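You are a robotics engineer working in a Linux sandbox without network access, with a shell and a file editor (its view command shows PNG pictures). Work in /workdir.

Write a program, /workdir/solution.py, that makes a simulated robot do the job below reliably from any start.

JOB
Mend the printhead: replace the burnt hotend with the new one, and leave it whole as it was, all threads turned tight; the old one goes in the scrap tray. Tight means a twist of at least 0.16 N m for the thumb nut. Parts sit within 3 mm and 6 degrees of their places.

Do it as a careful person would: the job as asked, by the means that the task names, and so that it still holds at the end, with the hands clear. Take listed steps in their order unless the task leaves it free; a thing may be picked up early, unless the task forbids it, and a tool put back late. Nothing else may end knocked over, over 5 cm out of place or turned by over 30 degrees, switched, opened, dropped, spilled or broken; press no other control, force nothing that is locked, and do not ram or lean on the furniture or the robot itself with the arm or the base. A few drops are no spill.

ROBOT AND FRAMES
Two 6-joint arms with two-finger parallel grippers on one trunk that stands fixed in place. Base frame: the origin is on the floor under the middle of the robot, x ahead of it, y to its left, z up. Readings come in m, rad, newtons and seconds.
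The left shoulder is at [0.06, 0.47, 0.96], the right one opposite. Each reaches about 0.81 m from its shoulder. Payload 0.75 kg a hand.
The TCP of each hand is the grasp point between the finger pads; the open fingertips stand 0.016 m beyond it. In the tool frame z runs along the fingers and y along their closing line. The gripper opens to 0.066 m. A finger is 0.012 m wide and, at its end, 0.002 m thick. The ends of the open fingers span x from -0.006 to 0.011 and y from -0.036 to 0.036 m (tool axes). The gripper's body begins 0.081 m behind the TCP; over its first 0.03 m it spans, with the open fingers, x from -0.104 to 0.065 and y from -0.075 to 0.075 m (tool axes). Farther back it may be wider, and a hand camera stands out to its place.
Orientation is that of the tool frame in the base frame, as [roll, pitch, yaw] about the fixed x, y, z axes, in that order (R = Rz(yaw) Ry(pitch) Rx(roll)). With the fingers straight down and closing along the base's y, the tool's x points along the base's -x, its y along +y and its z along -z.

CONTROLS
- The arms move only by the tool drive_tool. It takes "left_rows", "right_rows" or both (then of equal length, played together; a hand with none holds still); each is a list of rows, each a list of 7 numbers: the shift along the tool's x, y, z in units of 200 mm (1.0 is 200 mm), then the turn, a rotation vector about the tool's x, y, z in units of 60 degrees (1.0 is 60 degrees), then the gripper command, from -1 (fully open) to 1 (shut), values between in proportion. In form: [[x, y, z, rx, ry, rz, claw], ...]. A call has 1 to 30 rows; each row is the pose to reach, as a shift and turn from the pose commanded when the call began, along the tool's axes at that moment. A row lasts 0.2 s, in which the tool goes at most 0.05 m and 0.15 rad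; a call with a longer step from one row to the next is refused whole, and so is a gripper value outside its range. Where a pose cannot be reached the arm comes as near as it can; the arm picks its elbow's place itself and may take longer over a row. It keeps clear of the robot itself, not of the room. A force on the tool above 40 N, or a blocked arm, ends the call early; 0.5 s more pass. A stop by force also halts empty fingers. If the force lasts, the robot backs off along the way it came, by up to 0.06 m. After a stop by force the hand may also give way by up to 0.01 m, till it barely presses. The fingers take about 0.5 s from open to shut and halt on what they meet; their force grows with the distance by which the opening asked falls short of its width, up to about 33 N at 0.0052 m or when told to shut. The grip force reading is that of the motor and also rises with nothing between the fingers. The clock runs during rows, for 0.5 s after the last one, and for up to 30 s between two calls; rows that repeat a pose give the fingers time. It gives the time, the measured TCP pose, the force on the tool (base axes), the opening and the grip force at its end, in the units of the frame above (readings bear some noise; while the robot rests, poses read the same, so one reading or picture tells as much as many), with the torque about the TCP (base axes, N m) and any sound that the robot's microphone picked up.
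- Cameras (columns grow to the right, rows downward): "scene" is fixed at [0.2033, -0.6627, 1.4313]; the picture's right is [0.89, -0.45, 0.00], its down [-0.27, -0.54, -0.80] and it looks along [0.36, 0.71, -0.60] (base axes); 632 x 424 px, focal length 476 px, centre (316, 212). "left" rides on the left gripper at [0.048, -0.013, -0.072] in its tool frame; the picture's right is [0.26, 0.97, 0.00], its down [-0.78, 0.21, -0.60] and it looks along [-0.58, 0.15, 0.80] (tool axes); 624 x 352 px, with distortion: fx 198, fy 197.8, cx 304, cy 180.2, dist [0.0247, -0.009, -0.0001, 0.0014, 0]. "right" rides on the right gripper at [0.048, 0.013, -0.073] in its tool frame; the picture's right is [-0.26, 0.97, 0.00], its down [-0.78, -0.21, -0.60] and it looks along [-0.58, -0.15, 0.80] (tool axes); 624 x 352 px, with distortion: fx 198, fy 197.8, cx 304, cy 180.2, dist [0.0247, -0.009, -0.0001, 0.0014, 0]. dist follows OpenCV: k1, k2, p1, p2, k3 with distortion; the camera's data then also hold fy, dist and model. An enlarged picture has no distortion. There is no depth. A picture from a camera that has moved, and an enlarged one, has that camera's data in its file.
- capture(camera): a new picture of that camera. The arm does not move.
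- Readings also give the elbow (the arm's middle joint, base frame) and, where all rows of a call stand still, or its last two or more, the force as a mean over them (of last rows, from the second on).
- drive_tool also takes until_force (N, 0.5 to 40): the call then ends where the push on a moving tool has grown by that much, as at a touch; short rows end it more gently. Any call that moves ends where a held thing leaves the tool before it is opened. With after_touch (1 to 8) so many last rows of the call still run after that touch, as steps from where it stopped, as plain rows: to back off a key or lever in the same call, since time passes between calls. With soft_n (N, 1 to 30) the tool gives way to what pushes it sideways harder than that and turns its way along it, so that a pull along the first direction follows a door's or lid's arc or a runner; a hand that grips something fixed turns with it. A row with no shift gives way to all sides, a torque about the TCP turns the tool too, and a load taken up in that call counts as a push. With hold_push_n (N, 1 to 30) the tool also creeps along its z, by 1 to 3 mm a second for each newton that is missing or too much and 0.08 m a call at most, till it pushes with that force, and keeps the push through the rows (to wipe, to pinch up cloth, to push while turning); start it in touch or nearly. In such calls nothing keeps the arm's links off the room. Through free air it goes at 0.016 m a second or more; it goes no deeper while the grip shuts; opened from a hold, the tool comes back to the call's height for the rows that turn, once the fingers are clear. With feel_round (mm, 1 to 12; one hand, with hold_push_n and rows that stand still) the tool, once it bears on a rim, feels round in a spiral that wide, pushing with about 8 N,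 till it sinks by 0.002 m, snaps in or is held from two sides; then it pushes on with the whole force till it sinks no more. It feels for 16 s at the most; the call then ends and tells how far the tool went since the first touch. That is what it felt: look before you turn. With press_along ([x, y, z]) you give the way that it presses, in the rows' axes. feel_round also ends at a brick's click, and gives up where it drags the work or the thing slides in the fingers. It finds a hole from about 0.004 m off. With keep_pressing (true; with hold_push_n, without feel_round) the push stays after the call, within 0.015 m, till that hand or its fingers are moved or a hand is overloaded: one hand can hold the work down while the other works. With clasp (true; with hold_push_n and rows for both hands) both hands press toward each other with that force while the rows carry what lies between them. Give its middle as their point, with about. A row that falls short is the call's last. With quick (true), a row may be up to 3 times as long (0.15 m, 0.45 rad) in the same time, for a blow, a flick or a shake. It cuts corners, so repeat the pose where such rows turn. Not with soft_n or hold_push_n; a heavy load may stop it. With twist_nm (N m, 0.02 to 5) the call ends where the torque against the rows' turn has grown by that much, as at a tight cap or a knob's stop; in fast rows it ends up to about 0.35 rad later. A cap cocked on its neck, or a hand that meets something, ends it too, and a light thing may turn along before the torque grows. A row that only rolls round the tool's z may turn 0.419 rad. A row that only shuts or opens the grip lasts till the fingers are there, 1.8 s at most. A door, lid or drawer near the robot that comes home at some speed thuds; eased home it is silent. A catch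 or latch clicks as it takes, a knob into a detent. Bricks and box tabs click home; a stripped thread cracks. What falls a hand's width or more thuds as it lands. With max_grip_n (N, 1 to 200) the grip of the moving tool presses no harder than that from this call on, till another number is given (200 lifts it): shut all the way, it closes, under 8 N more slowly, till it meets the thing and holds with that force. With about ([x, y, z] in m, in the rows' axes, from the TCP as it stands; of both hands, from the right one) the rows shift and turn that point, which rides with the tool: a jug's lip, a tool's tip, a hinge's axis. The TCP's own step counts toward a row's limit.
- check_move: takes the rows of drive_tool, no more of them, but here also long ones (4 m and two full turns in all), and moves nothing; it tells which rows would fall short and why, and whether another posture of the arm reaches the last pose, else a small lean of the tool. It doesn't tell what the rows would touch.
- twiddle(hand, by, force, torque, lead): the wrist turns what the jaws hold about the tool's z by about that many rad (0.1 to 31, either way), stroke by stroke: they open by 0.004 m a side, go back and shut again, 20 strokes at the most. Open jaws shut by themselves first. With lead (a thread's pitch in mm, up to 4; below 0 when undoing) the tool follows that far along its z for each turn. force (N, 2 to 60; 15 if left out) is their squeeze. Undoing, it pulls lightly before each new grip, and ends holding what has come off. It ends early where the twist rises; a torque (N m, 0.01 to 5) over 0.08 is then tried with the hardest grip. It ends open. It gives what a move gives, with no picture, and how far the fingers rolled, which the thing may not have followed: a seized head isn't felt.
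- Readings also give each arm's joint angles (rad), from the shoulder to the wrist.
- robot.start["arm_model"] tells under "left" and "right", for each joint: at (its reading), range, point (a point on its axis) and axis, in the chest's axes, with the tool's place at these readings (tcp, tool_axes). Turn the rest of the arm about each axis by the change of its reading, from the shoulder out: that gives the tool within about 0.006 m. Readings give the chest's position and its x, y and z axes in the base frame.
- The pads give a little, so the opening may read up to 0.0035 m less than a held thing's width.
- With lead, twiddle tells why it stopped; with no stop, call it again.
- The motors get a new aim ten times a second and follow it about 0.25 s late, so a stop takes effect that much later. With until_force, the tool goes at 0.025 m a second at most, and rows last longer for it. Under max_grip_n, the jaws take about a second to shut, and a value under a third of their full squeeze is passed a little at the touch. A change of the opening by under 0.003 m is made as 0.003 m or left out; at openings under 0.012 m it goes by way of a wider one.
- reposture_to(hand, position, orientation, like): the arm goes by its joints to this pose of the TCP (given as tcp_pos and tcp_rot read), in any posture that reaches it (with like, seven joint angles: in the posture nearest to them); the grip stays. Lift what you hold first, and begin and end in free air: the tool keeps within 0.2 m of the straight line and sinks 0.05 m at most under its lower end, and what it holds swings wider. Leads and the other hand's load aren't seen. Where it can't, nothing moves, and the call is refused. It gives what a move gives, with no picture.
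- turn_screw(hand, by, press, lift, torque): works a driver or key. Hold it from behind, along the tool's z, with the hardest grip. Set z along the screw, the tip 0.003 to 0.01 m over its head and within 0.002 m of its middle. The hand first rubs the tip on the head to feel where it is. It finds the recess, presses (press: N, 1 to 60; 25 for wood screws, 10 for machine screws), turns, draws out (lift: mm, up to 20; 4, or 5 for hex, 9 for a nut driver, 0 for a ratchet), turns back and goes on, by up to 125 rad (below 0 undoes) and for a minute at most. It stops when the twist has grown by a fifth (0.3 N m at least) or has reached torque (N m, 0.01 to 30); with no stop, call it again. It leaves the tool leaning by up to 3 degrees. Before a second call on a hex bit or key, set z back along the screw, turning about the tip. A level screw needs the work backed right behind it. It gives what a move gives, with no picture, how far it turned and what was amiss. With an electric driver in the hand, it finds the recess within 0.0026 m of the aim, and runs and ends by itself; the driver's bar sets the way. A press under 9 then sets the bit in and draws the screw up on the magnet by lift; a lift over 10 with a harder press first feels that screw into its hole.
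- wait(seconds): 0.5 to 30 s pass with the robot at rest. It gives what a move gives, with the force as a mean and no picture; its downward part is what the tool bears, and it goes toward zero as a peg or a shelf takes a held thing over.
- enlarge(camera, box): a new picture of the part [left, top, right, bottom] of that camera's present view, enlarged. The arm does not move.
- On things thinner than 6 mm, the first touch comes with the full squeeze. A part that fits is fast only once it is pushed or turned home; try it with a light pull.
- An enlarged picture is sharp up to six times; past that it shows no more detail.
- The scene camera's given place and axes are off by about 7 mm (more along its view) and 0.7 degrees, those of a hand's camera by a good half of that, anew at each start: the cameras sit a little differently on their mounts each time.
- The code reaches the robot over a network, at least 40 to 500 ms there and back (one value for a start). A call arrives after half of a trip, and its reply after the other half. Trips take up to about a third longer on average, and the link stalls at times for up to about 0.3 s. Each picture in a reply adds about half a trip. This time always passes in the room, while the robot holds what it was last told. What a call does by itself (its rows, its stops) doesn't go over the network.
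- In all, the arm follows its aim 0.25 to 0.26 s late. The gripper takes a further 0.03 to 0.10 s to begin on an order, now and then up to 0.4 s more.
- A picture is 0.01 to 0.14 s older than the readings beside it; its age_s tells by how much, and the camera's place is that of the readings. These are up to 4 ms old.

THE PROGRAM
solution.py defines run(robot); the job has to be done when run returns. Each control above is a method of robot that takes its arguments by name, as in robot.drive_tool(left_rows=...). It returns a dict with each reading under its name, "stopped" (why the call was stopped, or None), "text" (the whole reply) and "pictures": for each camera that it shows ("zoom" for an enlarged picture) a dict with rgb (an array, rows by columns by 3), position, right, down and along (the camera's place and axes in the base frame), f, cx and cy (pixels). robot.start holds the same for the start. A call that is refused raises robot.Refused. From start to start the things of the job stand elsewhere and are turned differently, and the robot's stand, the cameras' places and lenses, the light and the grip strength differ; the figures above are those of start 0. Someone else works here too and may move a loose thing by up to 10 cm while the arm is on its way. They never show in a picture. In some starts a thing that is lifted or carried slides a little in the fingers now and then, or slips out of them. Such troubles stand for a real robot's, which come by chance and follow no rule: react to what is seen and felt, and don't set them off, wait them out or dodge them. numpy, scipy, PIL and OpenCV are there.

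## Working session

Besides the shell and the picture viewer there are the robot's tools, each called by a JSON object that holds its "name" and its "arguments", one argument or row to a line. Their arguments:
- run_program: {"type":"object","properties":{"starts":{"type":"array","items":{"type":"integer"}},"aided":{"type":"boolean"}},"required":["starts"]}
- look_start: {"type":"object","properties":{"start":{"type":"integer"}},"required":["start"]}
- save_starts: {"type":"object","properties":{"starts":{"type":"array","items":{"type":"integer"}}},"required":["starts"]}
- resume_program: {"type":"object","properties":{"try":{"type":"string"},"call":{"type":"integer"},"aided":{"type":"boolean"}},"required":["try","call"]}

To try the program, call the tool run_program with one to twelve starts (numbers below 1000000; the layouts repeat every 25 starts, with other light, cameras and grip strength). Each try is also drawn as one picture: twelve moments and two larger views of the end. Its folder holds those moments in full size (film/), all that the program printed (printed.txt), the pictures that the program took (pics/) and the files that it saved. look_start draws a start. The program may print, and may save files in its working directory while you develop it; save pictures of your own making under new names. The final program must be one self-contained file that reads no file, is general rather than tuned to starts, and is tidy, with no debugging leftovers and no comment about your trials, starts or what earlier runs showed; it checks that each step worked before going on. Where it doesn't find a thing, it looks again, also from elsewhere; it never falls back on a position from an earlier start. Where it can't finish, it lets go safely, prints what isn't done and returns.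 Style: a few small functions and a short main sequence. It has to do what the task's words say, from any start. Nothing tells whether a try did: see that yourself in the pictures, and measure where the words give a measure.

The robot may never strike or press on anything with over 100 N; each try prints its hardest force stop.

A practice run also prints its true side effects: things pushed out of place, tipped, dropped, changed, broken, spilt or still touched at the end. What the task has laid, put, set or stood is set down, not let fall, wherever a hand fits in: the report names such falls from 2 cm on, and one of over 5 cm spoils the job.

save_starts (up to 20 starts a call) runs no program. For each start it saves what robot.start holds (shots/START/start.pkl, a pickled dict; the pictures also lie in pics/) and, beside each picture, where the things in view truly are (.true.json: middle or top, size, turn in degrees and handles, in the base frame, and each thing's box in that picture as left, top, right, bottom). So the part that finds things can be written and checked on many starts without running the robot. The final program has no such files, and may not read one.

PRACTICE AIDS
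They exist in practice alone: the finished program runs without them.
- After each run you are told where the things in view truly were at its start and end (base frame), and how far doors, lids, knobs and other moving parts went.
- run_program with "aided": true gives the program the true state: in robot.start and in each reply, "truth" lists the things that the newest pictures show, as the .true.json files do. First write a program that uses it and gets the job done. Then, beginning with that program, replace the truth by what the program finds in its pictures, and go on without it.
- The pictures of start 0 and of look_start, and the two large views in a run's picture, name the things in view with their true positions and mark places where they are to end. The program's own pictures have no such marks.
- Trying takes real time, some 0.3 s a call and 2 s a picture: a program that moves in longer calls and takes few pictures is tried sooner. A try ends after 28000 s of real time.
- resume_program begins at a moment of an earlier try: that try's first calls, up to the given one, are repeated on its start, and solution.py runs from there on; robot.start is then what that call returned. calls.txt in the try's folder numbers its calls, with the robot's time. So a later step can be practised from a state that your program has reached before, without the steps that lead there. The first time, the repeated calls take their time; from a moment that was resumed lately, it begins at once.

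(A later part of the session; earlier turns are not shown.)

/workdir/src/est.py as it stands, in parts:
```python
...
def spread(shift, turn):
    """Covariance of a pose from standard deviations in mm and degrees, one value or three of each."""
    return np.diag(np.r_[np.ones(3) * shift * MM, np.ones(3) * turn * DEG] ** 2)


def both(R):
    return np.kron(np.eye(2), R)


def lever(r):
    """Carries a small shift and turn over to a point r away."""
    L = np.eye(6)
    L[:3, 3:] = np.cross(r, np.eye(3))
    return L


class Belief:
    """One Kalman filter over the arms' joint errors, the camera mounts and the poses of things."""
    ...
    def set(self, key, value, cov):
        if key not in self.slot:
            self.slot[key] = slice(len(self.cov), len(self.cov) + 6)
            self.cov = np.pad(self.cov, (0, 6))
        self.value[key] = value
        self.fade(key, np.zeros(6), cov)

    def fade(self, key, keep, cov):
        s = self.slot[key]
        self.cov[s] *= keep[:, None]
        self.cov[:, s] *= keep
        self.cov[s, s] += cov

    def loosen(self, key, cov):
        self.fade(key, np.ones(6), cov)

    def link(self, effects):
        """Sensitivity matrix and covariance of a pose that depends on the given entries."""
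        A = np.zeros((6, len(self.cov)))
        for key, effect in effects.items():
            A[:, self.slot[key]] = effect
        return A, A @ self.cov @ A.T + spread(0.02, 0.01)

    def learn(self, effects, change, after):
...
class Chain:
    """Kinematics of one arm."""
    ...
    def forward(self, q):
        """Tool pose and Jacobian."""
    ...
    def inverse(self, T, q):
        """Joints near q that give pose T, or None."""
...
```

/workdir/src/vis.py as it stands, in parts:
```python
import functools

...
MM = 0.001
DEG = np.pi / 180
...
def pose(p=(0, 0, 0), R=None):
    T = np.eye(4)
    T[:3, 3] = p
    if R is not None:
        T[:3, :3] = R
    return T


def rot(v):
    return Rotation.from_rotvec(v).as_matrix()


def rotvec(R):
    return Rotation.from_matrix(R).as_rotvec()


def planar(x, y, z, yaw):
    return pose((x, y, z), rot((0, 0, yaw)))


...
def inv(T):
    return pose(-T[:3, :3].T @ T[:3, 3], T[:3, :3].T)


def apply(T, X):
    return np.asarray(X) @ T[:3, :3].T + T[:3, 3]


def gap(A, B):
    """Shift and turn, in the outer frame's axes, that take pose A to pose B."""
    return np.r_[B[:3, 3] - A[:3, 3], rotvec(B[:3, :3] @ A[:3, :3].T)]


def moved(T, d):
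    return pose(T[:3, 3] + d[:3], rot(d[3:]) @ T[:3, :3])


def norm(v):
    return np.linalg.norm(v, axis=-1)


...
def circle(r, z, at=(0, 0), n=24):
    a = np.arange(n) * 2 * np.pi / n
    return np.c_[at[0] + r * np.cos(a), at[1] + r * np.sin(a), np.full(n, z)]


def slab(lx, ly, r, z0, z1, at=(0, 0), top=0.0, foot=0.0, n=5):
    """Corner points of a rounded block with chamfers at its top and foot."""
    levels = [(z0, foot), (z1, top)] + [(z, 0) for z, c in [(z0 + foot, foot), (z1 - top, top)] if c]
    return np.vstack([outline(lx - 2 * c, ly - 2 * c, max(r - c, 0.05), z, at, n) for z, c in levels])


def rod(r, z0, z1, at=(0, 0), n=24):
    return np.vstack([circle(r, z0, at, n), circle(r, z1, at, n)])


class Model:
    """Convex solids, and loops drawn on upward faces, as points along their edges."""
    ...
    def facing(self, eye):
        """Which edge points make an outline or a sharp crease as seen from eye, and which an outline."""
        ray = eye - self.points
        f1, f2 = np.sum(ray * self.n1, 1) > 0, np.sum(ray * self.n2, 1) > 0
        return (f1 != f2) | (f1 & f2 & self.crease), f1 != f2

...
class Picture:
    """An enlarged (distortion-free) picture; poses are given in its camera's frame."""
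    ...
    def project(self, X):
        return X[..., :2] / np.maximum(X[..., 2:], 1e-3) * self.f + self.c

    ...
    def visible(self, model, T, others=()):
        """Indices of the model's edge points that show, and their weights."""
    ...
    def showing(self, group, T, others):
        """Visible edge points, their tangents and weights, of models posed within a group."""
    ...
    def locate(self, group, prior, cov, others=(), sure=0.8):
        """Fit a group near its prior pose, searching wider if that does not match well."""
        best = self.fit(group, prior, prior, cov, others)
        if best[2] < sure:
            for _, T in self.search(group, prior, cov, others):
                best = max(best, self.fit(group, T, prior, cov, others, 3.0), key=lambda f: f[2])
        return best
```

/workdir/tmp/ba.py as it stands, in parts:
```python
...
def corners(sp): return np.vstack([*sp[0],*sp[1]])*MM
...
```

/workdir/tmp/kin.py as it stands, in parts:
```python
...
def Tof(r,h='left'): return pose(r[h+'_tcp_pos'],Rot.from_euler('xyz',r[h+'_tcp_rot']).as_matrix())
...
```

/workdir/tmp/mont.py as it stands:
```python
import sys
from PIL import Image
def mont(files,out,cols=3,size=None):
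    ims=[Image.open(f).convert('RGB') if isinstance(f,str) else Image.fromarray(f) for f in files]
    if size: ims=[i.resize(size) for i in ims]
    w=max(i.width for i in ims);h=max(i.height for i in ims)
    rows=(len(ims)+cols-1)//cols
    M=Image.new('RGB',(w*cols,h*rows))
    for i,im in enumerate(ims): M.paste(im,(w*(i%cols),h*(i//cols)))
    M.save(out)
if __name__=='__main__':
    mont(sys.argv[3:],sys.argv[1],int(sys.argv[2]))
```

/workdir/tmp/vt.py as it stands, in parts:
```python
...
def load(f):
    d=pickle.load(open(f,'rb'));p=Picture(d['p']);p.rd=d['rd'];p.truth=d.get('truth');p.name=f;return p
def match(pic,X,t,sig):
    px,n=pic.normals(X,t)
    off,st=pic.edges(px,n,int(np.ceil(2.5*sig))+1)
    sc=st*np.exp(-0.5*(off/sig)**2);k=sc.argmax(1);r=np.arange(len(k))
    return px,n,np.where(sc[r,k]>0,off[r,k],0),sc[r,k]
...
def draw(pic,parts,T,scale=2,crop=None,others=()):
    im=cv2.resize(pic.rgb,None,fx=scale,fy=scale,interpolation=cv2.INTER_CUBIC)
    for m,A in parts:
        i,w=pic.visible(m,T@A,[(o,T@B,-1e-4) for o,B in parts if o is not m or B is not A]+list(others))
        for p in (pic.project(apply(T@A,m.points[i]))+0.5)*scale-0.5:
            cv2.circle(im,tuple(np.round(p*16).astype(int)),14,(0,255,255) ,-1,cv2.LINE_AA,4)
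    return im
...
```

```bash
cd /workdir/tmp; cat > f1.py <<'E'
from vt import *
exec(open('/workdir/src/est.py').read())
from kin import Tof
X=pickle.load(open('X.pkl','rb'))
def fing(g,s,h=45):
    x0,x1,sm,sp,t0,sy,yi,si,zt=g
    return np.array([(x,s*y,z) for z,xs,ys in[(16,(x0,x1),(yi,t0)),(16-h,(x0-sm*h,x1+sp*h),(yi+si*h,t0+sy*h))] for x in xs for y in ys])
g=np.array([-5,5,.35,.35,1.5,.38,0,0,0.])
V=[];keys=[]
for s in (8,13,3):
  for h in('left','right'):
    st=pickle.load(open(f'../shots/{s}/start.pkl','rb'))
    X0=X[s] if h=='left' else inv(Tof(st,h))@Picture(st['pictures'][h]).given
    keys.append([s,h,X0,X0.copy()])
    for k in range(3):
        for ab in 'ab':
            p=load(f'../runs/009_start{s}/f{h}{k}{ab}.pkl');V.append((len(keys)-1,p,p.rd[h+'_opening']))
def grp(g,o): return [(Model([fing(g,s)]),pose((0,s*o/2,0))) for s in(1,-1)]
for i,k in enumerate(keys):
    _,p,o=V[i*6]
    T,c,q=p.locate(grp(g,o),inv(k[2]),both(k[2][:3,:3].T)@spread(4,.3)@both(k[2][:3,:3]),sure=2)
    print(k[:2],q,gap(k[2],inv(T))*1000);k[3]=inv(T)
for sig in (5,4,3,3,2,2,1.5,1,1,1,1):
    n=8+6*len(keys);H=np.zeros((n,n));b=np.zeros(n);rs=[]
    for ki,p,o in V:
        Xc=keys[ki][3];T=inv(Xc);G=grp(g,o)
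        for j,s in enumerate((1,-1)):
            m,A=G[j];i,w=p.visible(m,T@A,[(G[1-j][0],T@G[1-j][1],0)])
            rim=m.facing(inv(T@A)[:3,3])[1][i]&(m.points[i,2]>-0.026);i=i[rim];w=w[rim]
            Pt=apply(A,m.points[i]);Xp=apply(T,Pt);px,nn,off,sc=match(p,Xp,m.tangent[i]@T[:3,:3].T,sig)
            gr=np.c_[nn*p.f,-np.sum(nn*(px-p.c),1)]/Xp[:,2:]@T[:3,:3]
            a,bb,t=m.ends;J=np.zeros((len(i),n))
            for f in range(8):
                dC=(fing(g+np.eye(9)[f]*1e-3,s)-fing(g,s));J[:,f]=np.sum((dC[a[i]]*(1-t[i])+dC[bb[i]]*t[i])*gr,1)
            J[:,8+6*ki:14+6*ki]=-np.c_[gr,np.cross(Pt-Xc[:3,3],gr)]
            W=w*sc/4;H+=J.T@(J*W[:,None]);b+=J.T@(W*off);rs.append(np.sqrt((W*off**2).sum()/W.sum()))
    H[:8,:8]+=np.eye(8)*0.1
    for ki,k in enumerate(keys):
        Pi=np.linalg.inv(spread([.25,.4,4] if k[1]=='left' else 4,[.05,.05,.4] if k[1]=='left' else .4));sl=slice(8+6*ki,14+6*ki);H[sl,sl]+=Pi;b[sl]+=Pi@gap(k[3],k[2])
    d=np.linalg.solve(H,b);g[:8]+=d[:8]
    for ki,k in enumerate(keys): k[3]=moved(k[3],d[8+6*ki:14+6*ki])
print(g,np.sqrt(np.diag(np.linalg.inv(H)))[:8],np.mean(rs))
for k in keys: d=gap(k[2],k[3]);print(k[:2],d[:3]*1000,d[3:]/DEG,k[3][:3,3]*1000)
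mont([draw(V[i][1],grp(g,V[i][2]),inv(keys[V[i][0]][3]),1.4) for i in (12,17,18,7)],'a.png',2)
E
python3 f1.py
```

```text
[8, 'left'] 0.4605880941812014 [-4.37   -0.8897  6.4109 -2.0371  0.5494  0.6184]
[8, 'right'] 0.3140774510913667 [ 0.2495 -0.8703  1.0767  0.3932 -0.5425  0.2398]
[13, 'left'] 0.35738665947242704 [-3.4582  0.0507  1.9281  0.5712 -1.3166 -0.7454]
[13, 'right'] 0.3640743850727312 [-2.5572  4.0492 10.263   0.4993 -0.197  -0.2249]
[3, 'left'] 0.2720959885304039 [-3.6657 -0.2921  8.4449 -0.5829 -0.7775  0.7003]
[3, 'right'] 0.32617481219369154 [-8.4742  2.4682 12.7323  0.7421  0.1515 -0.6335]
[-1.8468  8.1151  0.358   0.1964  1.6721  0.4454 -0.0275  0.0989  0.    ] [0.1946 0.1786 0.0065 0.0035 0.1495 0.0071 0.0461 0.0022] 0.20778627186101375
[8, 'left'] [ 0.085  -0.7788 -1.6574] [ 0.0216 -0.0133 -0.086 ] [ 50.3858 -14.6428 -70.5008]
[8, 'right'] [ 3.8148 -1.0649 -2.3249] [ 0.1167 -0.0272  0.3562] [ 51.8062  11.2431 -75.5782]
[13, 'left'] [-0.5235  0.0978 -2.6815] [-0.0032 -0.0098  0.2154] [ 54.0565 -12.9273 -77.749 ]
[13, 'right'] [1.7898 3.9351 1.8954] [-0.4014  0.0716  0.1343] [ 50.1276  17.2152 -71.4598]
[3, 'left'] [0.4317 0.2632 2.072 ] [-0.0203  0.0199  0.0358] [ 48.5711 -16.6291 -68.5486]
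[3, 'right'] [-3.8942  4.4444 -0.8732] [-0.1297 -0.0416  0.4116] [ 44.602   16.4922 -74.6931]
```

View /workdir/tmp/a.png

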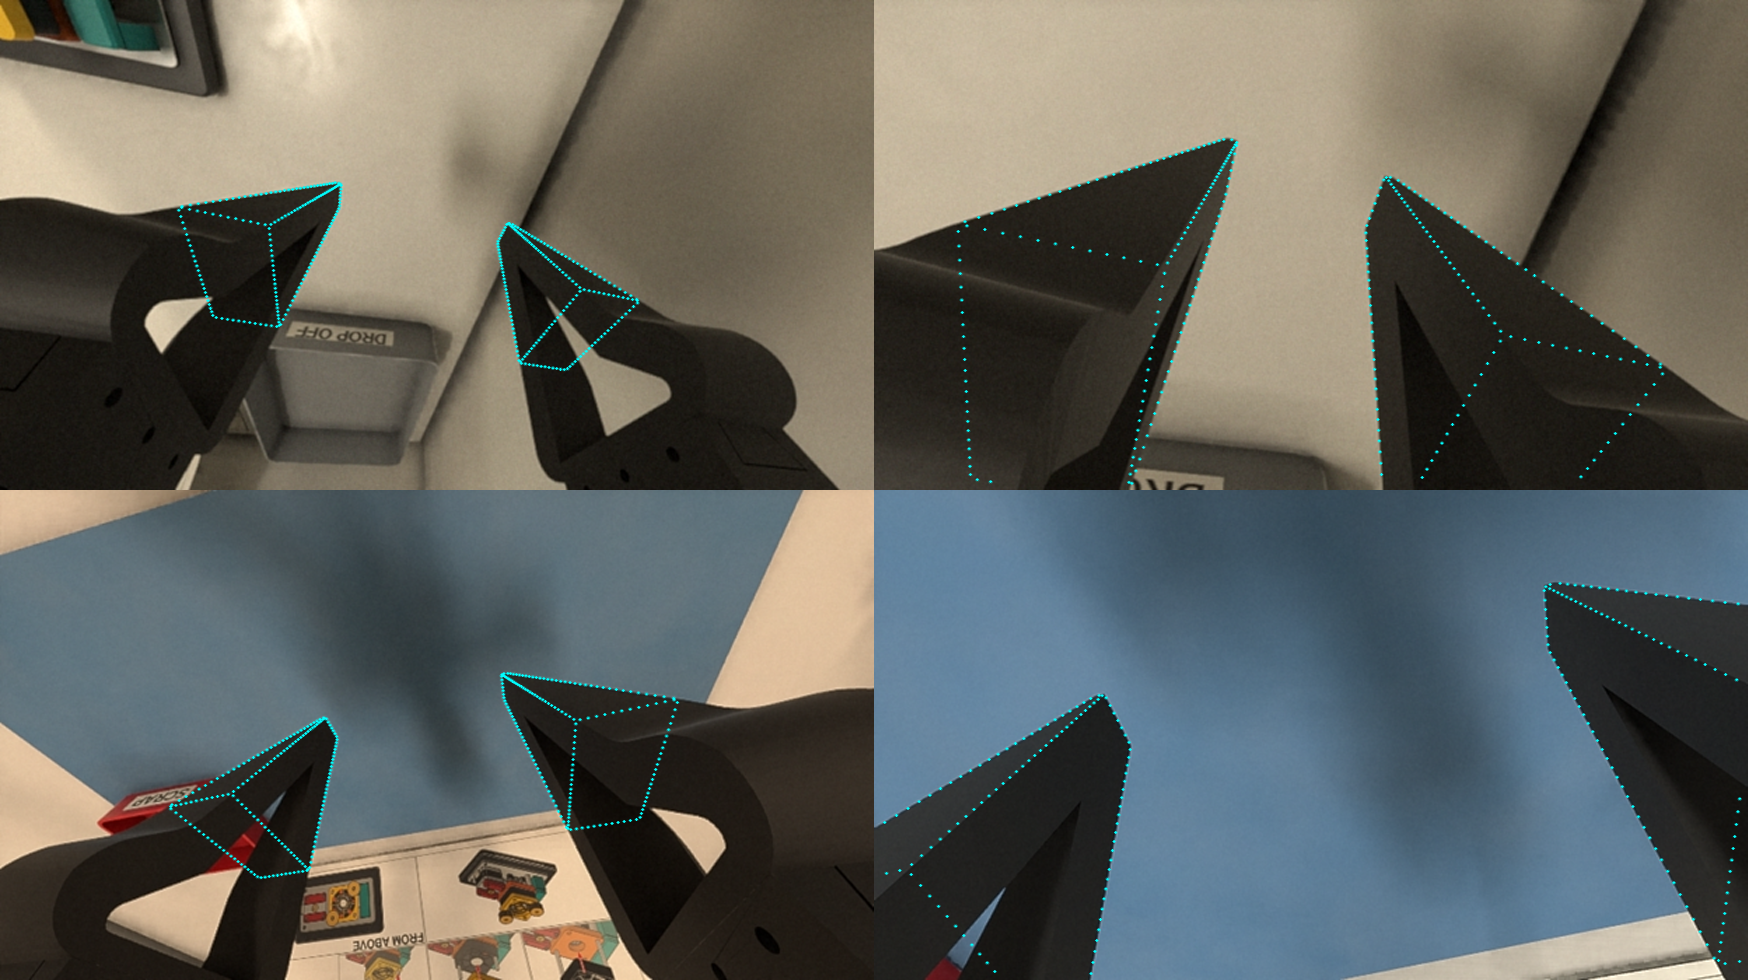

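```bash
cd /workdir; cat > src/parts.py <<'E'


# ---------------------------------------------------------------- the things of the job

BENCH = 0.74                                    # height of the bench top
MAT_TOP = BENCH + 8 * MM
STUDS = [(20, 20), (-20, -20)]                  # on the stand, mm; x runs from the duct to the extruder
STUD_TOP = 85 * MM
HOLES = STUDS + [(20, -20), (-20, 20)]
TIP = 16 * MM                                   # the fingertips stand this far beyond the TCP
PAD = 3 * MM                                    # and their middle this far along the tool's x


def finger(side):
    blade = [(x, side * y, z) for z, xs, ys in [(16, (-1.85, 8.1), (0, 1.65)), (-39, (-21.55, 18.9), (5.4, 26.15))]
             for x in xs for y in ys]
    model = Model([np.array(blade)], shades=[slab(56, 26, 1, -66, -33, (0, side * 18), n=2)])
    model.crease[:] = False
    model.length *= model.points[:, 2] > -0.024
    return model


def holes(r, z):
    return [circle(r, z, at, 12) for at in HOLES]


FINGERS = {side: finger(side) for side in (1, -1)}
STAND = Model(
    [slab(159.7, 100, 8.2, 3, 17, (10, 0), top=3), slab(135.5, 67.4, 5, 17, 20, (12, 0)),
     slab(42, 42, 5, 20, 46.5, (53, 0), n=2)]
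    + [slab(41.7, 12.6, 3.7, 46.5, 56.4, (53, v), top=2, n=3) for v in (14.5, -14.5)]
    + [rod(2.3, 44, 85, at, 12) for at in STUDS],
    [circle(2.9, 56.4, (53 + u, v), 10) for u in (16.4, -16.4) for v in (16.4, -16.4)])
NUT = Model([rod(11.87, 3, 13)], [circle(2.75, 13, n=12)], pitch=1.0)
GUARD = Model([slab(54, 54, 5.1, 0, 8)],
              holes(2.65, 8) + [circle(r, 8, n=n) for r, n in [(21.8, 48), (15.3, 40), (13.3, 40), (7.8, 24), (6.1, 24)]])
FAN = Model([slab(49.9, 49.9, 5.1, 0, 15)], holes(2.65, 15))
CLAMP = Model([slab(53.9, 53.9, 5, 0, 8)], holes(2.65, 8))
DUCT = Model([slab(17.9, 51.9, 2.5, 24, 31, top=0.9, n=3)]
             + [slab(18, 12.4, 0.05, 0, 24, (0, v), n=2) for v in (19.7, -19.7)])
HOTEND = Model([slab(28, 24, 0.05, 0, 24, n=2)])


@dataclass(eq=False)
class Thing:
    name: str
    model: Model
    colour: str                 # of the patch by which it is spotted
    patch: tuple                # middle of that patch, mm
    turns: int = 1              # how many times it looks the same in a full turn; 0 if round
    seat: tuple = None          # its place on the stand, mm
    width: float = 0            # between the fingers, mm
    hold: float = 0             # height of the fingertips over its foot, mm
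    rise: float = 0             # height over the bench, mm, at which its foot is free of the stand's guides
    on_stand: np.ndarray = None     # its pose on the stand while it is there
    known: bool = False         # whether its pose on the bench is known

    @property
    def home(self):
        return pose(np.array(self.seat) * MM)

    @property
    def height(self):
        return self.model.corners[:, 2].max()

    @property
    def radius(self):
        return norm(self.model.corners[:, :2]).max()
E
cat > src/hand.py <<'E'


# ---------------------------------------------------------------- moving a hand

class Trouble(Exception):
    """A step did not work."""


def pointing(azimuth, tilt=0.0):
    """Tool axes with the fingers down, leaning by tilt towards the azimuth in which the camera looks."""
    return rot((0, 0, azimuth)) @ rot((0, -tilt, 0)) @ np.diag([-1.0, 1, -1])


def raised(T, dz):
    return pose(T[:3, 3] + (0, 0, dz), T[:3, :3])


class Hand:
    """One arm with its gripper and camera. Poses are true ones, as far as the belief knows them."""

    PLAY = np.array([3.5, 22, 10, 4, 6, 5]) * 1e-3      # a moving joint trails its aim by this much, rad
    SAG = np.array([0, -15, 4, 0, -3, 0]) * 1e-3
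    WANDER = 2.5e-3                                     # joint error that changes with posture, rad
    STROKE = 0.066

    def __init__(self, robot, side, belief):
        self.robot, self.side, self.belief = robot, side, belief
        self.chain = Chain(robot.start['arm_model'][side], np.array(robot.start['chest position']))
        self.offset, self.wander, self.mount = [(side, k) for k in ('offset', 'wander', 'mount')]
        camera = robot.start['pictures'][side]
        self.lens = Picture(camera)
        self.q, self.claw, self.held, self.grip = self.chain.q0, -1.0, None, None
        belief.set(self.offset, np.zeros(6), np.diag(np.array([10, 20, 20, 40, 40, 50]) * 1e-3) ** 2)
        belief.set(self.wander, np.zeros(6), np.eye(6) * self.WANDER ** 2)
        self.read(robot.start)
        self.given_mount = inv(self.chain.forward(self.q)[0]) @ self.lens.given
        belief.set(self.mount, self.given_mount, spread(4, 0.4))
        self.sag, self.play, self.aim = self.SAG.copy(), self.PLAY.copy(), self.q.copy()

    def read(self, reply):
        self.reply = reply
        self.opening = reply[self.side + '_opening']
        self.note(pose(reply[self.side + '_tcp_pos'],
                       Rotation.from_euler('xyz', reply[self.side + '_tcp_rot']).as_matrix()),
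                  np.array(reply[self.side + '_joint angles'])[self.chain.index])

    def note(self, reading, near):
        q = self.chain.inverse(reading, near)
        q = near if q is None else q
        travel = np.abs(q - self.q)
        keep = np.exp(-travel / 0.1)
        self.belief.value[self.wander] = self.belief[self.wander] * keep
        self.belief.fade(self.wander, keep, np.diag(self.WANDER ** 2 * (1 - keep ** 2) + 6e-4 ** 2))
        self.belief.loosen(self.offset, np.diag(travel * [1, 1, 1, 1, 1, 0.02]) * 3e-3 ** 2)
        self.q = q

    @property
    def error(self):
        return self.belief[self.offset] + self.belief[self.wander]

    @property
    def tool(self):
        return self.chain.forward(self.q + self.error)[0]

    @property
    def camera(self):
        return self.tool @ self.belief[self.mount]

    def joints_for(self, T):
        """Motor angles, elbow up and well within their ranges, that put the tool at T; else None."""
        foot, axis = self.chain.point[0], self.chain.axis[0, 2]
        wrist = apply(T, (0, 0, -0.2)) - foot
        q = np.array([np.arctan2(wrist[1], wrist[0]) * axis, 0.6, 1.1, 0, 1.2, 0])
        q[5] = rotvec(self.chain.forward(q)[0][:3, :3].T @ T[:3, :3])[2] * self.roll_sense
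        q = self.chain.inverse(T, q)
        if q is None:
            return None
        q = q - self.error
        q[5] = (q[5] + np.pi) % (2 * np.pi) - np.pi
        low, high = self.chain.limits.T
        return q if np.all((q > low + 0.1) & (q < high - 0.1)) and q[2] > 0.42 and q[4] > 0.2 else None

    @property
    def roll_sense(self):
        return np.sign(self.chain.axis[5] @ self.chain.tool[:3, 2])

    def send(self, aims, **options):
        """Drive through a list of joint aims, in steps that the controller allows."""
        path, last = [], self.chain.forward(self.aim)[0]
        for a, b in zip([self.aim, *aims], aims):
            T = self.chain.forward(b)[0]
            d = gap(last, T)
            n = int(max(norm(d[:3]) / 0.045, norm(d[3:]) / 0.14)) + 1
            path += [a + (b - a) * k / n for k in range(1, n + 1)]
            last = T
        while path:
            origin, rows = inv(self.chain.forward(self.aim)[0]), []
            for q in path[:30]:
                D = origin @ self.chain.forward(q)[0]
                if rows and (np.abs(q - self.aim).max() > 2.6):
                    break
                rows.append([*map(float, D[:3, 3] / 0.2), *map(float, rotvec(D[:3, :3]) / (60 * DEG)), self.claw])
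            self.aim, path = path[len(rows) - 1], path[len(rows):]
            self.read(self.robot.drive_tool(**{self.side + '_rows': rows}, **options))
            if self.reply['stopped'] or 'out of reach' in self.reply['text']:
                self.aim = self.q + self.sag
                return False
        return True

    def follow(self, joints, free=True):
        """Run through motor angles, taking up each joint's play on the way and easing it at the end."""
        at, ways, way = self.q.copy(), [], np.zeros(6)
        for q in joints:
            go = np.abs(q - at) > 3e-4
            way, at = np.where(go, np.sign(q - at), way), np.where(go, q, at)
            ways.append(way)
        aims = [q + self.sag + w * self.play for q, w in zip([self.q, *joints], [ways[0], *ways])]
        start = self.q
        done = self.send(aims + [aims[-1]] * 2 + [joints[-1] + self.sag])
        if done and free:
            short = np.clip(joints[-1] - self.q, -0.015, 0.015) * np.abs(way)
            far = np.abs(joints[-1] - start) > 0.05
            self.sag += short * np.where(far, 0.6, 0.4)
            self.play = np.clip(self.play + short * way * np.where(far, 0.1, 0.3), 0.4 * self.PLAY, 1.6 * self.PLAY)
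        return done

    def move(self, *targets, pace=0.03, free=True):
        """Take the tool along straight lines through the targets, pace metres a row."""
        joints, q0, T0 = [], self.q, self.tool
        for T in targets:
            q1 = self.joints_for(T)
            if q1 is None:
                raise Trouble(f'the {self.side} hand cannot reach {np.round(T[:3, 3], 3)}')
            d = gap(T0, T)
            n = int(max(norm(d[:3]) / pace, norm(d[3:]) / 0.13, abs(q1[5] - q0[5]) / 0.13)) + 1
            for t in np.arange(1, n + 1) / n:
                q = q0 + (q1 - q0) * t + self.error
                line = self.chain.inverse(pose(T0[:3, 3] + d[:3] * t, self.chain.forward(q)[0][:3, :3]), q)
                joints.append((q if line is None else line) - self.error)
            q0, T0 = q1, T
        return self.follow(joints, free)

    def trim(self, T, point=(0, 0, TIP), within=0.4 * MM, tries=4):
        """Correct small misses of T at a point of the tool; the jerky wrist joints rest if they can."""
        for _ in range(tries):
            q = self.joints_for(T)
            if q is None:
                return
            step = q - self.q
            step[3:] *= np.abs(step[3:]) > 0.008
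            miss = apply(T, point) - apply(self.tool, point)
            if norm(miss * [1, 1, 0.5]) < within and not step[3:].any():
                return
            F, J = self.chain.forward(self.q + self.error)
            J = (lever(F[:3, :3] @ point) @ J)[:3]
            step[:3] = np.linalg.solve(J[:, :3], miss - J[:, 3:] @ step[3:])
            self.follow([self.q + step])

    def open(self, width=STROKE):
        self.claw = float(1 - 2 * min(width, self.STROKE) / self.STROKE)
        self.held = None
        self.send([self.aim] * 2)

    def shut(self, force):
        self.claw = 1.0
        self.send([self.aim] * 3, max_grip_n=force)

    # ------------------------------------------------------------ its camera

    def photo(self, points=None, margin=12):
        """A picture enlarged round these points of the room, or the whole view."""
        size = self.lens.size
        low, high = np.zeros(2), size
        if points is not None:
            px = np.clip(self.lens.project(apply(inv(self.camera), points)), 0, size)
            low, high = px.min(0) - margin, px.max(0) + margin
        span = size * np.clip(((high - low) / size).max(), 0.22, 1)
        corner = np.clip((low + high - span) / 2, 0, size - span)
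        box = [int(v) for v in np.r_[corner, corner + span]]
        picture = Picture(self.robot.enlarge(camera=self.side, box=box)['pictures']['zoom'])
        self.note(picture.given @ inv(self.given_mount), self.q)
        return picture

    def fingers(self):
        return [(model, pose((0, side * self.opening / 2, 0))) for side, model in FINGERS.items()]

    def in_front(self, load=True):
        """The fingers, and what they hold, as things that hide others from the camera."""
        parts = self.fingers() + ([(self.held.model, self.grip)] if self.held and load else [])
        return [(model, inv(self.belief[self.mount]) @ A, 0.8 * MM) for model, A in parts]

    def effects(self, T, key=None):
        """How the belief's entries shift pose T in the camera's frame; without key, T rides on the tool."""
        F, J = self.chain.forward(self.q + self.error)
        C = self.camera
        to_camera = both(C[:3, :3].T)
        effects = {self.mount: -to_camera @ lever(T[:3, 3] - C[:3, 3]) @ both(F[:3, :3])}
        if key is not None:
            arm = -to_camera @ lever(T[:3, 3] - F[:3, 3]) @ J
            effects.update({key: to_camera, self.offset: arm, self.wander: arm})
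        return effects

    def calibrate(self):
        """Find where the camera sits on the hand, from the outline of the fingertips."""
        picture = self.photo(apply(self.tool, [(8, 40, 16), (8, -40, 16), (-10, 0, -10)] * np.array(MM)), 22)
        effects, prior = self.effects(self.tool), inv(self.belief[self.mount])
        T, cov, match = picture.locate(self.fingers(), prior, self.belief.link(effects)[1], sure=0.97)
        if match > 0.8:
            self.belief.learn(effects, gap(prior, T), cov)
        return match > 0.8
E
cat > src/devrun.py <<'E'


import os, pickle, sys, time, traceback
np.set_printoptions(precision=2, suppress=True, linewidth=200)
FITS = []


class Spy:
    def __init__(s, robot, n=0):
        s.r, s.n, s.start, s.Refused, s.truth, s.log = robot, n, robot.start, robot.Refused, robot.start.get('truth'), []

    def __getattr__(s, name):
        if name.startswith('__'): raise AttributeError(name)
        def call(**k):
            s.n += 1
            r = getattr(s.r, name)(**k)
            s.truth = r.get('truth') or s.truth
            for p in r.get('pictures', {}).values(): p['call'] = s.n
            s.log.append((s.n, name, k, {a: b for a, b in r.items() if a != 'pictures'}))
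            odd = [l for l in r['text'].split('\n') if not l.startswith(('time', 'left_', 'right_', 'chest', 'left joints', 'right joints', 'pictures', 'truth'))]
            if name != 'enlarge' and (odd or r['stopped']): print('  #', s.n, name, r['stopped'], odd)
            return r
        return call


_pi = Picture.__init__
def _init(self, data):
    _pi(self, data); self.call = data.get('call', 0); self.data = {k: v for k, v in data.items() if k != 'rgb'}
Picture.__init__ = _init
NAMES = {id(v): k for k, v in list(globals().items()) if isinstance(v, Model)}
NAMES.update({id(v): f'F{k}' for k, v in FINGERS.items()})
_loc = Picture.locate
def _locate(self, group, prior, cov, others=(), **k):
    T, c, m = _loc(self, group, prior, cov, others, **k)
    FITS.append(dict(call=self.call, data=self.data, group=[(NAMES[id(a)], A) for a, A in group], prior=prior, cov=cov, T=T, post=c, match=m,
                     others=[(NAMES[id(a)], A, g) for a, A, g in others]))
    return T, c, m
Picture.locate = _locate


def dump(spy):
    pickle.dump(FITS, open('fits.pkl', 'wb')); pickle.dump(spy.log, open('log.pkl', 'wb'))


class Pk(pickle.Pickler):
    def persistent_id(s, o):
        if isinstance(o, Model): return NAMES[id(o)]
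        if isinstance(o, Spy): return 'spy'
        if isinstance(o, type) and o.__module__ == __name__: return o.__name__
        return None


def checkpoint(state, spy, tag):
    with open(f'state_{tag}.pkl', 'wb') as f: Pk(f).dump((spy.n, state))
    print(f'== checkpoint {tag} call {spy.n}')


def restore(path, spy):
    class Up(pickle.Unpickler):
        def persistent_load(s, k):
            return spy if k == 'spy' else FINGERS[int(k[1:])] if k in ('F1', 'F-1') else globals()[k]
    spy.n, state = Up(open(path, 'rb')).load()
    return state


def err(hand, T):
    d = gap(T, hand.tool)
    return np.r_[d[:3] * 1000, d[3:] / DEG]
E
cat > src/x6.py <<'E'


def run(robot):
    spy = Spy(robot)
    try: main(spy)
    finally: dump(spy)

def main(robot):
    B = Belief(); L = Hand(robot, 'left', B)
    g = [t for t in robot.truth if t['name'] == 'fan guard'][0]
    B.set('stand', planar(*g['centre'][:2], BENCH, g['yaw'] * DEG), spread([2, 2, .1], [.05, .05, 1]))
    grp = [(STAND, pose()), (DUCT, pose((-.039, 0, .02))), (CLAMP, pose((0, 0, .044))), (FAN, pose((0, 0, .052))), (GUARD, pose((0, 0, .067)))] + [(NUT, pose((u * MM, v * MM, .075))) for u, v in STUDS]
    def see(group=grp):
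        S = B['stand']
        pic = L.photo(apply(S, [(u, v, z) for u in (-.06, .08) for v in (-.04, .04) for z in (.02, .085)]))
        eff = L.effects(S, 'stand'); prior = inv(L.camera) @ S
        T, cov, m = pic.locate(group, prior, B.link(eff)[1], L.in_front())
        d = gap(prior, T); print('see', robot.n, round(m, 2), d[:3] * 1000, d[3:] / DEG, pic.f[0])
        if m > 0.7: B.learn(eff, gap(prior, T), cov)
    L.move(pose((0.55, 0.47 if g['centre'][1] < .36 else .25, 0.9), pointing(0)))
    print('cal', L.calibrate(), FITS[-1]['match'], B[L.mount][:3, 3] * 1000, np.sqrt(np.diag(B.cov))[B.slot[L.mount]] * 1000)
    for az in (0, 1.5):
        T = pose((*g['centre'][:2], 0.92), pointing(az)); L.move(T); print(err(L, T)); see()
    def at(z): return B['stand'] @ pose((.02, .02, z + TIP), pointing(np.pi))
    L.open(0.038)
    for z in (0.11, 0.095, 0.095, 0.0795, 0.0795):
        L.move(at(z), pace=0.01); print('move', err(L, at(z)), L.sag * 1000, L.play * 1000); n = robot.n
        L.trim(at(z)); print('trim', robot.n - n, err(L, at(z))); see()
    checkpoint((B, L), robot, 'nut')
    for k in range(4):
        r = robot.twiddle(hand='left', by=-6.28, force=15)
        print(r['text']); L.read(r); print(err(L, at(0.0795)))
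        see(grp[:-2])
        pic = L.photo(apply(B['stand'], [(0.0, 0.0, .075), (.04, .04, .1)]))
        prior = inv(L.camera) @ B['stand'] @ grp[-2][1]
        T, c, m = pic.locate([(NUT, pose())], prior, both(L.camera[:3, :3].T) @ spread([.5, .5, 4], [1, 1, .1]) @ both(L.camera[:3, :3]), L.in_front())
        print('nut', m, (inv(B['stand']) @ L.camera @ T)[:3, 3] * 1000)
E
cat > b.sh <<'E'
#!/bin/bash
cd /workdir; cat src/vis.py src/est.py src/parts.py src/hand.py "$@" > solution.py; python3 -c "import solution"
E
chmod +x b.sh; sed -i 's/^import functools$/import functools\nfrom dataclasses import dataclass/' src/vis.py; ./b.sh src/devrun.py src/x6.py
```

```text
(no output)
```

{"name": "run_program", "arguments": {
  "starts": [13],
  "aided": true
}}

```text
start 13: the program ran to its end; ended at 232 s after 45 calls; force stops 0; side effects: ph nut1 is still touched; picture: runs/010_start13/film.png
truly, at the start (base frame, m): print head stand middle [0.503, 0.291, 0.782], turned -90.0 degrees; new hotend middle [0.653, 0.046, 0.76], turned 91.0 degrees; clamp plate middle [0.503, 0.301, 0.788], turned -90.0 degrees; heat sink fan middle [0.503, 0.301, 0.799], turned -90.0 degrees; fan guard middle [0.503, 0.301, 0.811], turned -90.0 degrees; air duct middle [0.503, 0.34, 0.776], turned -90.0 degrees; thumb nut middle [0.523, 0.281, 0.821], turned -90.0 degrees; thumb nut middle [0.483, 0.321, 0.821], turned -90.0 degrees; scrap tray top [0.646, -0.336, 0.752], turned -91.0 degrees; print head board middle [0.58, -0.14, 0.744], turned -91.0 degrees
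truly, at the end (base frame, m): print head stand middle [0.502, 0.292, 0.782], turned -89.0 degrees; new hotend middle [0.653, 0.046, 0.76], turned 91.0 degrees; clamp plate middle [0.501, 0.302, 0.788], turned -89.0 degrees; heat sink fan middle [0.501, 0.302, 0.799], turned -89.0 degrees; fan guard middle [0.501, 0.302, 0.811], turned -89.0 degrees; air duct middle [0.501, 0.341, 0.776], turned -89.0 degrees; thumb nut middle [0.522, 0.283, 0.822], turned -47.0 degrees; thumb nut middle [0.481, 0.322, 0.821], turned -89.0 degrees; burnt hotend middle [0.502, 0.309, 0.772], turned 123.0 degrees; scrap tray top [0.646, -0.336, 0.752], turned -91.0 degrees; print head board middle [0.58, -0.14, 0.744], turned -91.0 degrees
, 0.96, 0.003, 1.587, 0.969]
right_elbow: [0.1837, -0.2881, 1.1721]
chest position: [0.0, 0.0001, 0.96]
chest axes: [[1.0, 0.0, 0.0], [0.0, 1.0, 0.0], [0.0, 0.0, 1.0]]
fingers rolled: -6.283
strokes: 7
[ 4.29 -1.66 -3.82 -1.39  0.2  13.54]
see 38 0.89 [-0.49 -0.15 -0.12] [ 0.03 -0.04 -0.06] 249.5
nut 0.7518327997590966 [20.39 20.27 77.01]
  # 40 twiddle the arm has no room for the strokes ['fingers rolled: -0.244', 'strokes: 3', 'stopped: the arm has no room for the strokes']
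time: 205.2
left_tcp_pos: [0.5249, 0.279, 0.8283]
left_tcp_rot: [3.093, -0.042, -0.473]
left_wrist_force: [2.0, 1.2, -0.7]
left_wrist_torque: [0.05, -0.17, -0.12]
left_opening: 0.0224
left_grip_force: 13.5
left_joint angles: [0.368, 0.646, 0.0, 1.398, 0.061, 1.063, 3.007]
left_elbow: [0.273, 0.3879, 1.1638]
right_tcp_pos: [0.3517, -0.0425, 0.973]
right_tcp_rot: [-3.131, -0.01, -3.14]
right_wrist_force: [0.8, -0.4, -0.9]
right_wrist_torque: [0.03, 0.01, -0.02]
right_opening: 0.066
right_grip_force: 0.0
right_joint angles: [0.97, 0.609, 0.0, 0.96, 0.003, 1.587, 0.969]
right_elbow: [0.1837, -0.2881, 1.1721]
chest position: [0.0001, 0.0001, 0.96]
chest axes: [[1.0, 0.0, -0.0001], [0.0, 1.0, 0.0], [0.0001, 0.0, 1.0]]
fingers rolled: -0.244
strokes: 3
stopped: the arm has no room for the strokes
[ 2.54 -1.08 -8.25 -1.35  0.58 59.05]
see 41 0.8 [0.3  1.78 1.63] [-0.4   0.39 -0.52] 322.9
nut 0.7123546521598976 [19.8  20.31 77.26]
  # 43 twiddle the arm has no room for the strokes ['fingers rolled: -0.244', 'strokes: 3', 'stopped: the arm has no room for the strokes']
time: 232.0
left_tcp_pos: [0.5271, 0.2773, 0.8299]
left_tcp_rot: [3.089, -0.053, -0.555]
left_wrist_force: [-0.9, 1.1, 1.0]
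left_wrist_torque: [-0.13, -0.2, -0.02]
left_opening: 0.0214
left_grip_force: 13.1
left_joint angles: [0.367, 0.648, 0.0, 1.388, 0.07, 1.066, 2.918]
left_elbow: [0.2729, 0.3881, 1.1629]
right_tcp_pos: [0.3517, -0.0425, 0.973]
right_tcp_rot: [-3.131, -0.01, -3.14]
right_wrist_force: [-0.4, -0.1, -0.6]
right_wrist_torque: [-0.03, -0.01, -0.03]
right_opening: 0.066
right_grip_force: 0.0
right_joint angles: [0.97, 0.609, 0.0, 0.96, 0.003, 1.587, 0.969]
right_elbow: [0.1837, -0.2881, 1.1721]
chest position: [0.0001, 0.0001, 0.96]
chest axes: [[1.0, 0.0, -0.0001], [0.0, 1.0, 0.0], [0.0001, 0.0, 1.0]]
fingers rolled: -0.244
strokes: 3
stopped: the arm has no room for the strokes
[ 5.97 -3.2  -6.45 -2.16  0.38 53.92]
see 44 0.83 [-0.32  0.7   1.  ] [-0.17  0.1  -0.16] 314.1
nut 0.706531571307725 [19.78 20.31 77.44]
```

```bash
cd /workdir; grep -v -E '^(right_|chest|left_(elbow|tcp|grip))' runs/010_start13/printed.txt | cut -c1-400
```

```text
cal True 0.9999999999999996 [ 53.93 -13.01 -77.88] [0.36 0.51 0.35 4.19 4.79 3.15]
[-0.2   1.5   0.9   0.09 -0.   -0.09]
see 4 0.95 [-9.05  0.44 -1.22] [-0.05  0.3  -4.23] 433.1
[-0.3  -0.09  0.93 -0.08 -0.52  0.26]
see 6 0.94 [ 1.39 -0.    0.32] [0.17 0.2  0.19] 352.8
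move [ 0.01 -1.45 -0.19 -0.04  0.02  0.06] [  1.9  -12.12   4.06   1.1   -2.18  -1.91] [ 2.97 19.63  4.92  3.9   2.68  4.08]
trim 4 [-0.05  0.19 -0.44  0.37 -0.17 -0.33]
see 13 0.96 [ 0.57 -0.27  0.47] [ 0.06 -0.    0.06] 286.1
move [-1.33  0.38  1.5   0.11 -0.05 -0.07] [ -1.24 -10.08   3.09   2.05  -1.38  -2.28] [ 2.59 22.67  4.19  4.6   2.4   3.8 ]
trim 3 [ 0.03 -0.21 -0.14  0.05 -0.05 -0.18]
see 18 0.95 [ 0.17 -0.21  0.15] [ 0.05 -0.06  0.03] 268.3
move [ 0.44  0.58  0.16  0.23 -0.11 -0.18] [ -0.71 -14.4    3.45   3.99  -1.57  -1.95] [ 2.13 23.73  5.61  3.15  2.4   4.05]
trim 2 [-0.09 -0.11 -0.17  0.23 -0.11 -0.18]
see 22 0.95 [ 0.03 -0.06  0.31] [ 0.01 -0.02  0.02] 267.2
move [ 0.51 -1.55  1.91 -0.21 -0.17  0.07] [ -0.92 -13.37   2.5    2.99  -2.09  -2.63] [ 2.92 24.5   5.66  2.4   2.79  3.54]
trim 4 [ 0.22 -0.01  0.43 -0.34  0.18  0.16]
see 28 0.95 [-0.03  0.15  0.08] [ 0.01 -0.03  0.01] 245.8
move [ 0.37  0.95 -0.31 -0.06  0.11 -0.04] [  0.53 -14.22   6.6    2.24  -2.67  -0.92] [ 3.46 23.86  6.1   2.96  3.22  4.82]
trim 3 [ 0.16  0.14  0.46 -0.22 -0.12 -0.16]
see 33 0.94 [ 0.27 -0.26  0.05] [ 0.02 -0.01  0.03] 244.7
== checkpoint nut call 33
  # 34 twiddle the arm has no room for the strokes ['fingers rolled: -0.593', 'strokes: 3', 'stopped: the arm has no room for the strokes']
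time: 82.5
left_wrist_force: [0.8, -0.2, -0.8]
left_wrist_torque: [0.1, -0.36, -0.06]
left_opening: 0.0221
left_joint angles: [0.374, 0.625, 0.0, 1.401, 0.049, 1.08, 2.705]
fingers rolled: -0.593
strokes: 3
stopped: the arm has no room for the strokes
[ 0.62 -0.39  0.15 -0.91  0.05 41.12]
see 35 0.87 [0.53 0.29 0.76] [-0.16  0.06  0.13] 287.6
nut 0.8026024610684511 [20.07 20.49 76.68]
  # 37 twiddle None ['fingers rolled: -6.283', 'strokes: 7']
time: 171.2
left_wrist_force: [2.0, -0.6, 0.5]
left_mean force: [1.14, -0.8, 0.71]
left_wrist_torque: [0.04, 0.23, 0.02]
left_opening: 0.0659
left_joint angles: [0.368, 0.646, 0.0, 1.381, 0.063, 1.084, 2.211]
fingers rolled: -6.283
strokes: 7
[ 4.29 -1.66 -3.82 -1.39  0.2  13.54]
see 38 0.89 [-0.49 -0.15 -0.12] [ 0.03 -0.04 -0.06] 249.5
nut 0.7518327997590966 [20.39 20.27 77.01]
  # 40 twiddle the arm has no room for the strokes ['fingers rolled: -0.244', 'strokes: 3', 'stopped: the arm has no room for the strokes']
time: 205.2
left_wrist_force: [2.0, 1.2, -0.7]
left_wrist_torque: [0.05, -0.17, -0.12]
left_opening: 0.0224
left_joint angles: [0.368, 0.646, 0.0, 1.398, 0.061, 1.063, 3.007]
fingers rolled: -0.244
strokes: 3
stopped: the arm has no room for the strokes
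[ 2.54 -1.08 -8.25 -1.35  0.58 59.05]
see 41 0.8 [0.3  1.78 1.63] [-0.4   0.39 -0.52] 322.9
nut 0.7123546521598976 [19.8  20.31 77.26]
  # 43 twiddle the arm has no room for the strokes ['fingers rolled: -0.244', 'strokes: 3', 'stopped: the arm has no room for the strokes']
time: 232.0
left_wrist_force: [-0.9, 1.1, 1.0]
left_wrist_torque: [-0.13, -0.2, -0.02]
left_opening: 0.0214
left_joint angles: [0.367, 0.648, 0.0, 1.388, 0.07, 1.066, 2.918]
fingers rolled: -0.244
strokes: 3
stopped: the arm has no room for the strokes
[ 5.97 -3.2  -6.45 -2.16  0.38 53.92]
see 44 0.83 [-0.32  0.7   1.  ] [-0.17  0.1  -0.16] 314.1
nut 0.706531571307725 [19.78 20.31 77.44]
```

```bash
cd /workdir/tmp; cat > sf.py <<'E'
"show fits: sf.py run cols call..."
import sys,pickle,glob,re
sys.path[:0]=['/workdir','/workdir/tmp']
import numpy as np,cv2
from PIL import Image
import types
S=types.ModuleType('S');sys.modules['S']=S
exec(''.join(open(f'/workdir/src/{f}.py').read() for f in('vis','est','parts','hand')),S.__dict__)
from mont import mont
np.set_printoptions(precision=2,suppress=True,linewidth=200)
def model(n): return S.FINGERS[int(n[1:])] if n in('F1','F-1') else getattr(S,n)
def rundir(r): return r if '/' in r else glob.glob(f'/workdir/runs/{r}*')[0]
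def picof(run,f):
    import json
    d=rundir(run)
    for j in sorted(glob.glob(d+'/pics/*_zoom.json')):
        if j not in _J: _J[j]=json.load(open(j))
    c=[j for j in _J if j.startswith(d+'/') and np.allclose(_J[j]['position'],f['data']['position'],atol=1e-6) and all(abs(_J[j][k]-f['data'][k])<1e-6 for k in('cx','cy','f','age_s'))]
    return S.Picture(dict(f['data'],rgb=np.array(Image.open(c[0][:-4]+'png').convert('RGB'))))
_J={}
def fits(run): return pickle.load(open(rundir(run)+'/fits.pkl','rb'))
def unpack(f): return [(model(n),A) for n,A in f['group']],[(model(n),A,g) for n,A,g in f['others']]
def overlay(pic,items,scale=1,g=0.75):
    im=cv2.resize((255*(pic.rgb/255.)**g).astype(np.uint8),None,fx=scale,fy=scale,interpolation=cv2.INTER_CUBIC)
    for k,(grp,T,oth) in enumerate(items):
        P,t,w=pic.showing(grp,T,oth)
        for p in (pic.project(S.apply(T,P[w>0]))+0.5)*scale-0.5:
            cv2.circle(im,tuple(np.round(p*16).astype(int)),10,[(0,255,255),(255,0,255),(0,255,0)][k%3],-1,cv2.LINE_AA,4)
    return im
def show(run,calls,cols=3,scale=1,plain=False):
    F=fits(run);ims=[]
    for c in calls:
        fs=[f for f in F if f['call']==c]
        last={}
        for f in fs:
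            k=f['group'][0][0]
            if k not in last or f['match']>=last[k]['match']: last[k]=f
        pic=picof(run,fs[0])
        im=overlay(pic,[] if plain else [(unpack(f)[0],f['T'],unpack(f)[1]) for f in last.values()],scale)
        cv2.putText(im,f'{c} '+' '.join(f"{k}:{f['match']:.2f}" for k,f in last.items()),(4,16),0,0.55,(255,0,0),2);ims.append(im)
    mont(ims,'/workdir/tmp/a.png',cols)
if __name__=='__main__':
    a=[x for x in sys.argv[1:] if not x.startswith('-')]
    show(a[0],[int(x) for x in a[2:]],int(a[1]),1.5 if '-b' in sys.argv else 1,'-p' in sys.argv)
E
python3 sf.py 010 3 2 33 35 36 39 45; ls -la --time-style=full-iso ../runs/010_start13 | head; ls -la --time-style=full-iso ../runs/010_start13/pics | awk '{print $7,$9}' | grep png; ls -ld --time-style=full-iso ../runs/009*/solution.py ../runs/009*/film.png
```

```text
total 4700
drwxr-xr-x  4 agent agent    4096 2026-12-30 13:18:15.725208565 +0000 .
drwxr-xr-x 13 agent agent    4096 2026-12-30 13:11:18.413190964 +0000 ..
-rw-r--r--  1 agent agent     881 1970-01-01 00:00:00.000000000 +0000 calls.txt
drwxr-xr-x  2 agent agent    4096 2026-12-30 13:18:15.701208564 +0000 film
-rw-r--r--  1 agent agent 1267925 1970-01-01 00:00:00.000000000 +0000 film.png
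-rw-r--r--  1 agent agent   29032 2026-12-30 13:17:27.455589733 +0000 fits.pkl
-rw-r--r--  1 agent agent  135735 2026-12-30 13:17:27.456149053 +0000 log.pkl
drwxr-xr-x  2 agent agent    4096 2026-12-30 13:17:27.098813877 +0000 pics
-rw-r--r--  1 agent agent    5676 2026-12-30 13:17:27.449206529 +0000 printed.txt
00:00:00.000000000 000_left.png
00:00:00.000000000 000_right.png
00:00:00.000000000 000_scene.png
00:00:00.000000000 002_zoom.png
00:00:00.000000000 005_zoom.png
00:00:00.000000000 007_zoom.png
00:00:00.000000000 016_zoom.png
00:00:00.000000000 022_zoom.png
00:00:00.000000000 027_zoom.png
00:00:00.000000000 035_zoom.png
00:00:00.000000000 041_zoom.png
00:00:00.000000000 044_zoom.png
00:00:00.000000000 045_zoom.png
00:00:00.000000000 048_zoom.png
00:00:00.000000000 049_zoom.png
00:00:00.000000000 052_zoom.png
00:00:00.000000000 053_zoom.png
00:00:00.000000000 056_zoom.png
00:00:00.000000000 057_zoom.png
-rw-r--r-- 1 agent agent 1262517 1970-01-01 00:00:00.000000000 +0000 ../runs/009_start13/film.png
-rw-r--r-- 1 agent agent    4642 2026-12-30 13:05:31.659095825 +0000 ../runs/009_start13/solution.py
-rw-r--r-- 1 agent agent 1232495 1970-01-01 00:00:00.000000000 +0000 ../runs/009_start3/film.png
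-rw-r--r-- 1 agent agent    4642 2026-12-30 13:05:31.969752558 +0000 ../runs/009_start3/solution.py
-rw-r--r-- 1 agent agent 1248177 1970-01-01 00:00:00.000000000 +0000 ../runs/009_start8/film.png
-rw-r--r-- 1 agent agent    4642 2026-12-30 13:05:33.612248392 +0000 ../runs/009_start8/solution.py
```

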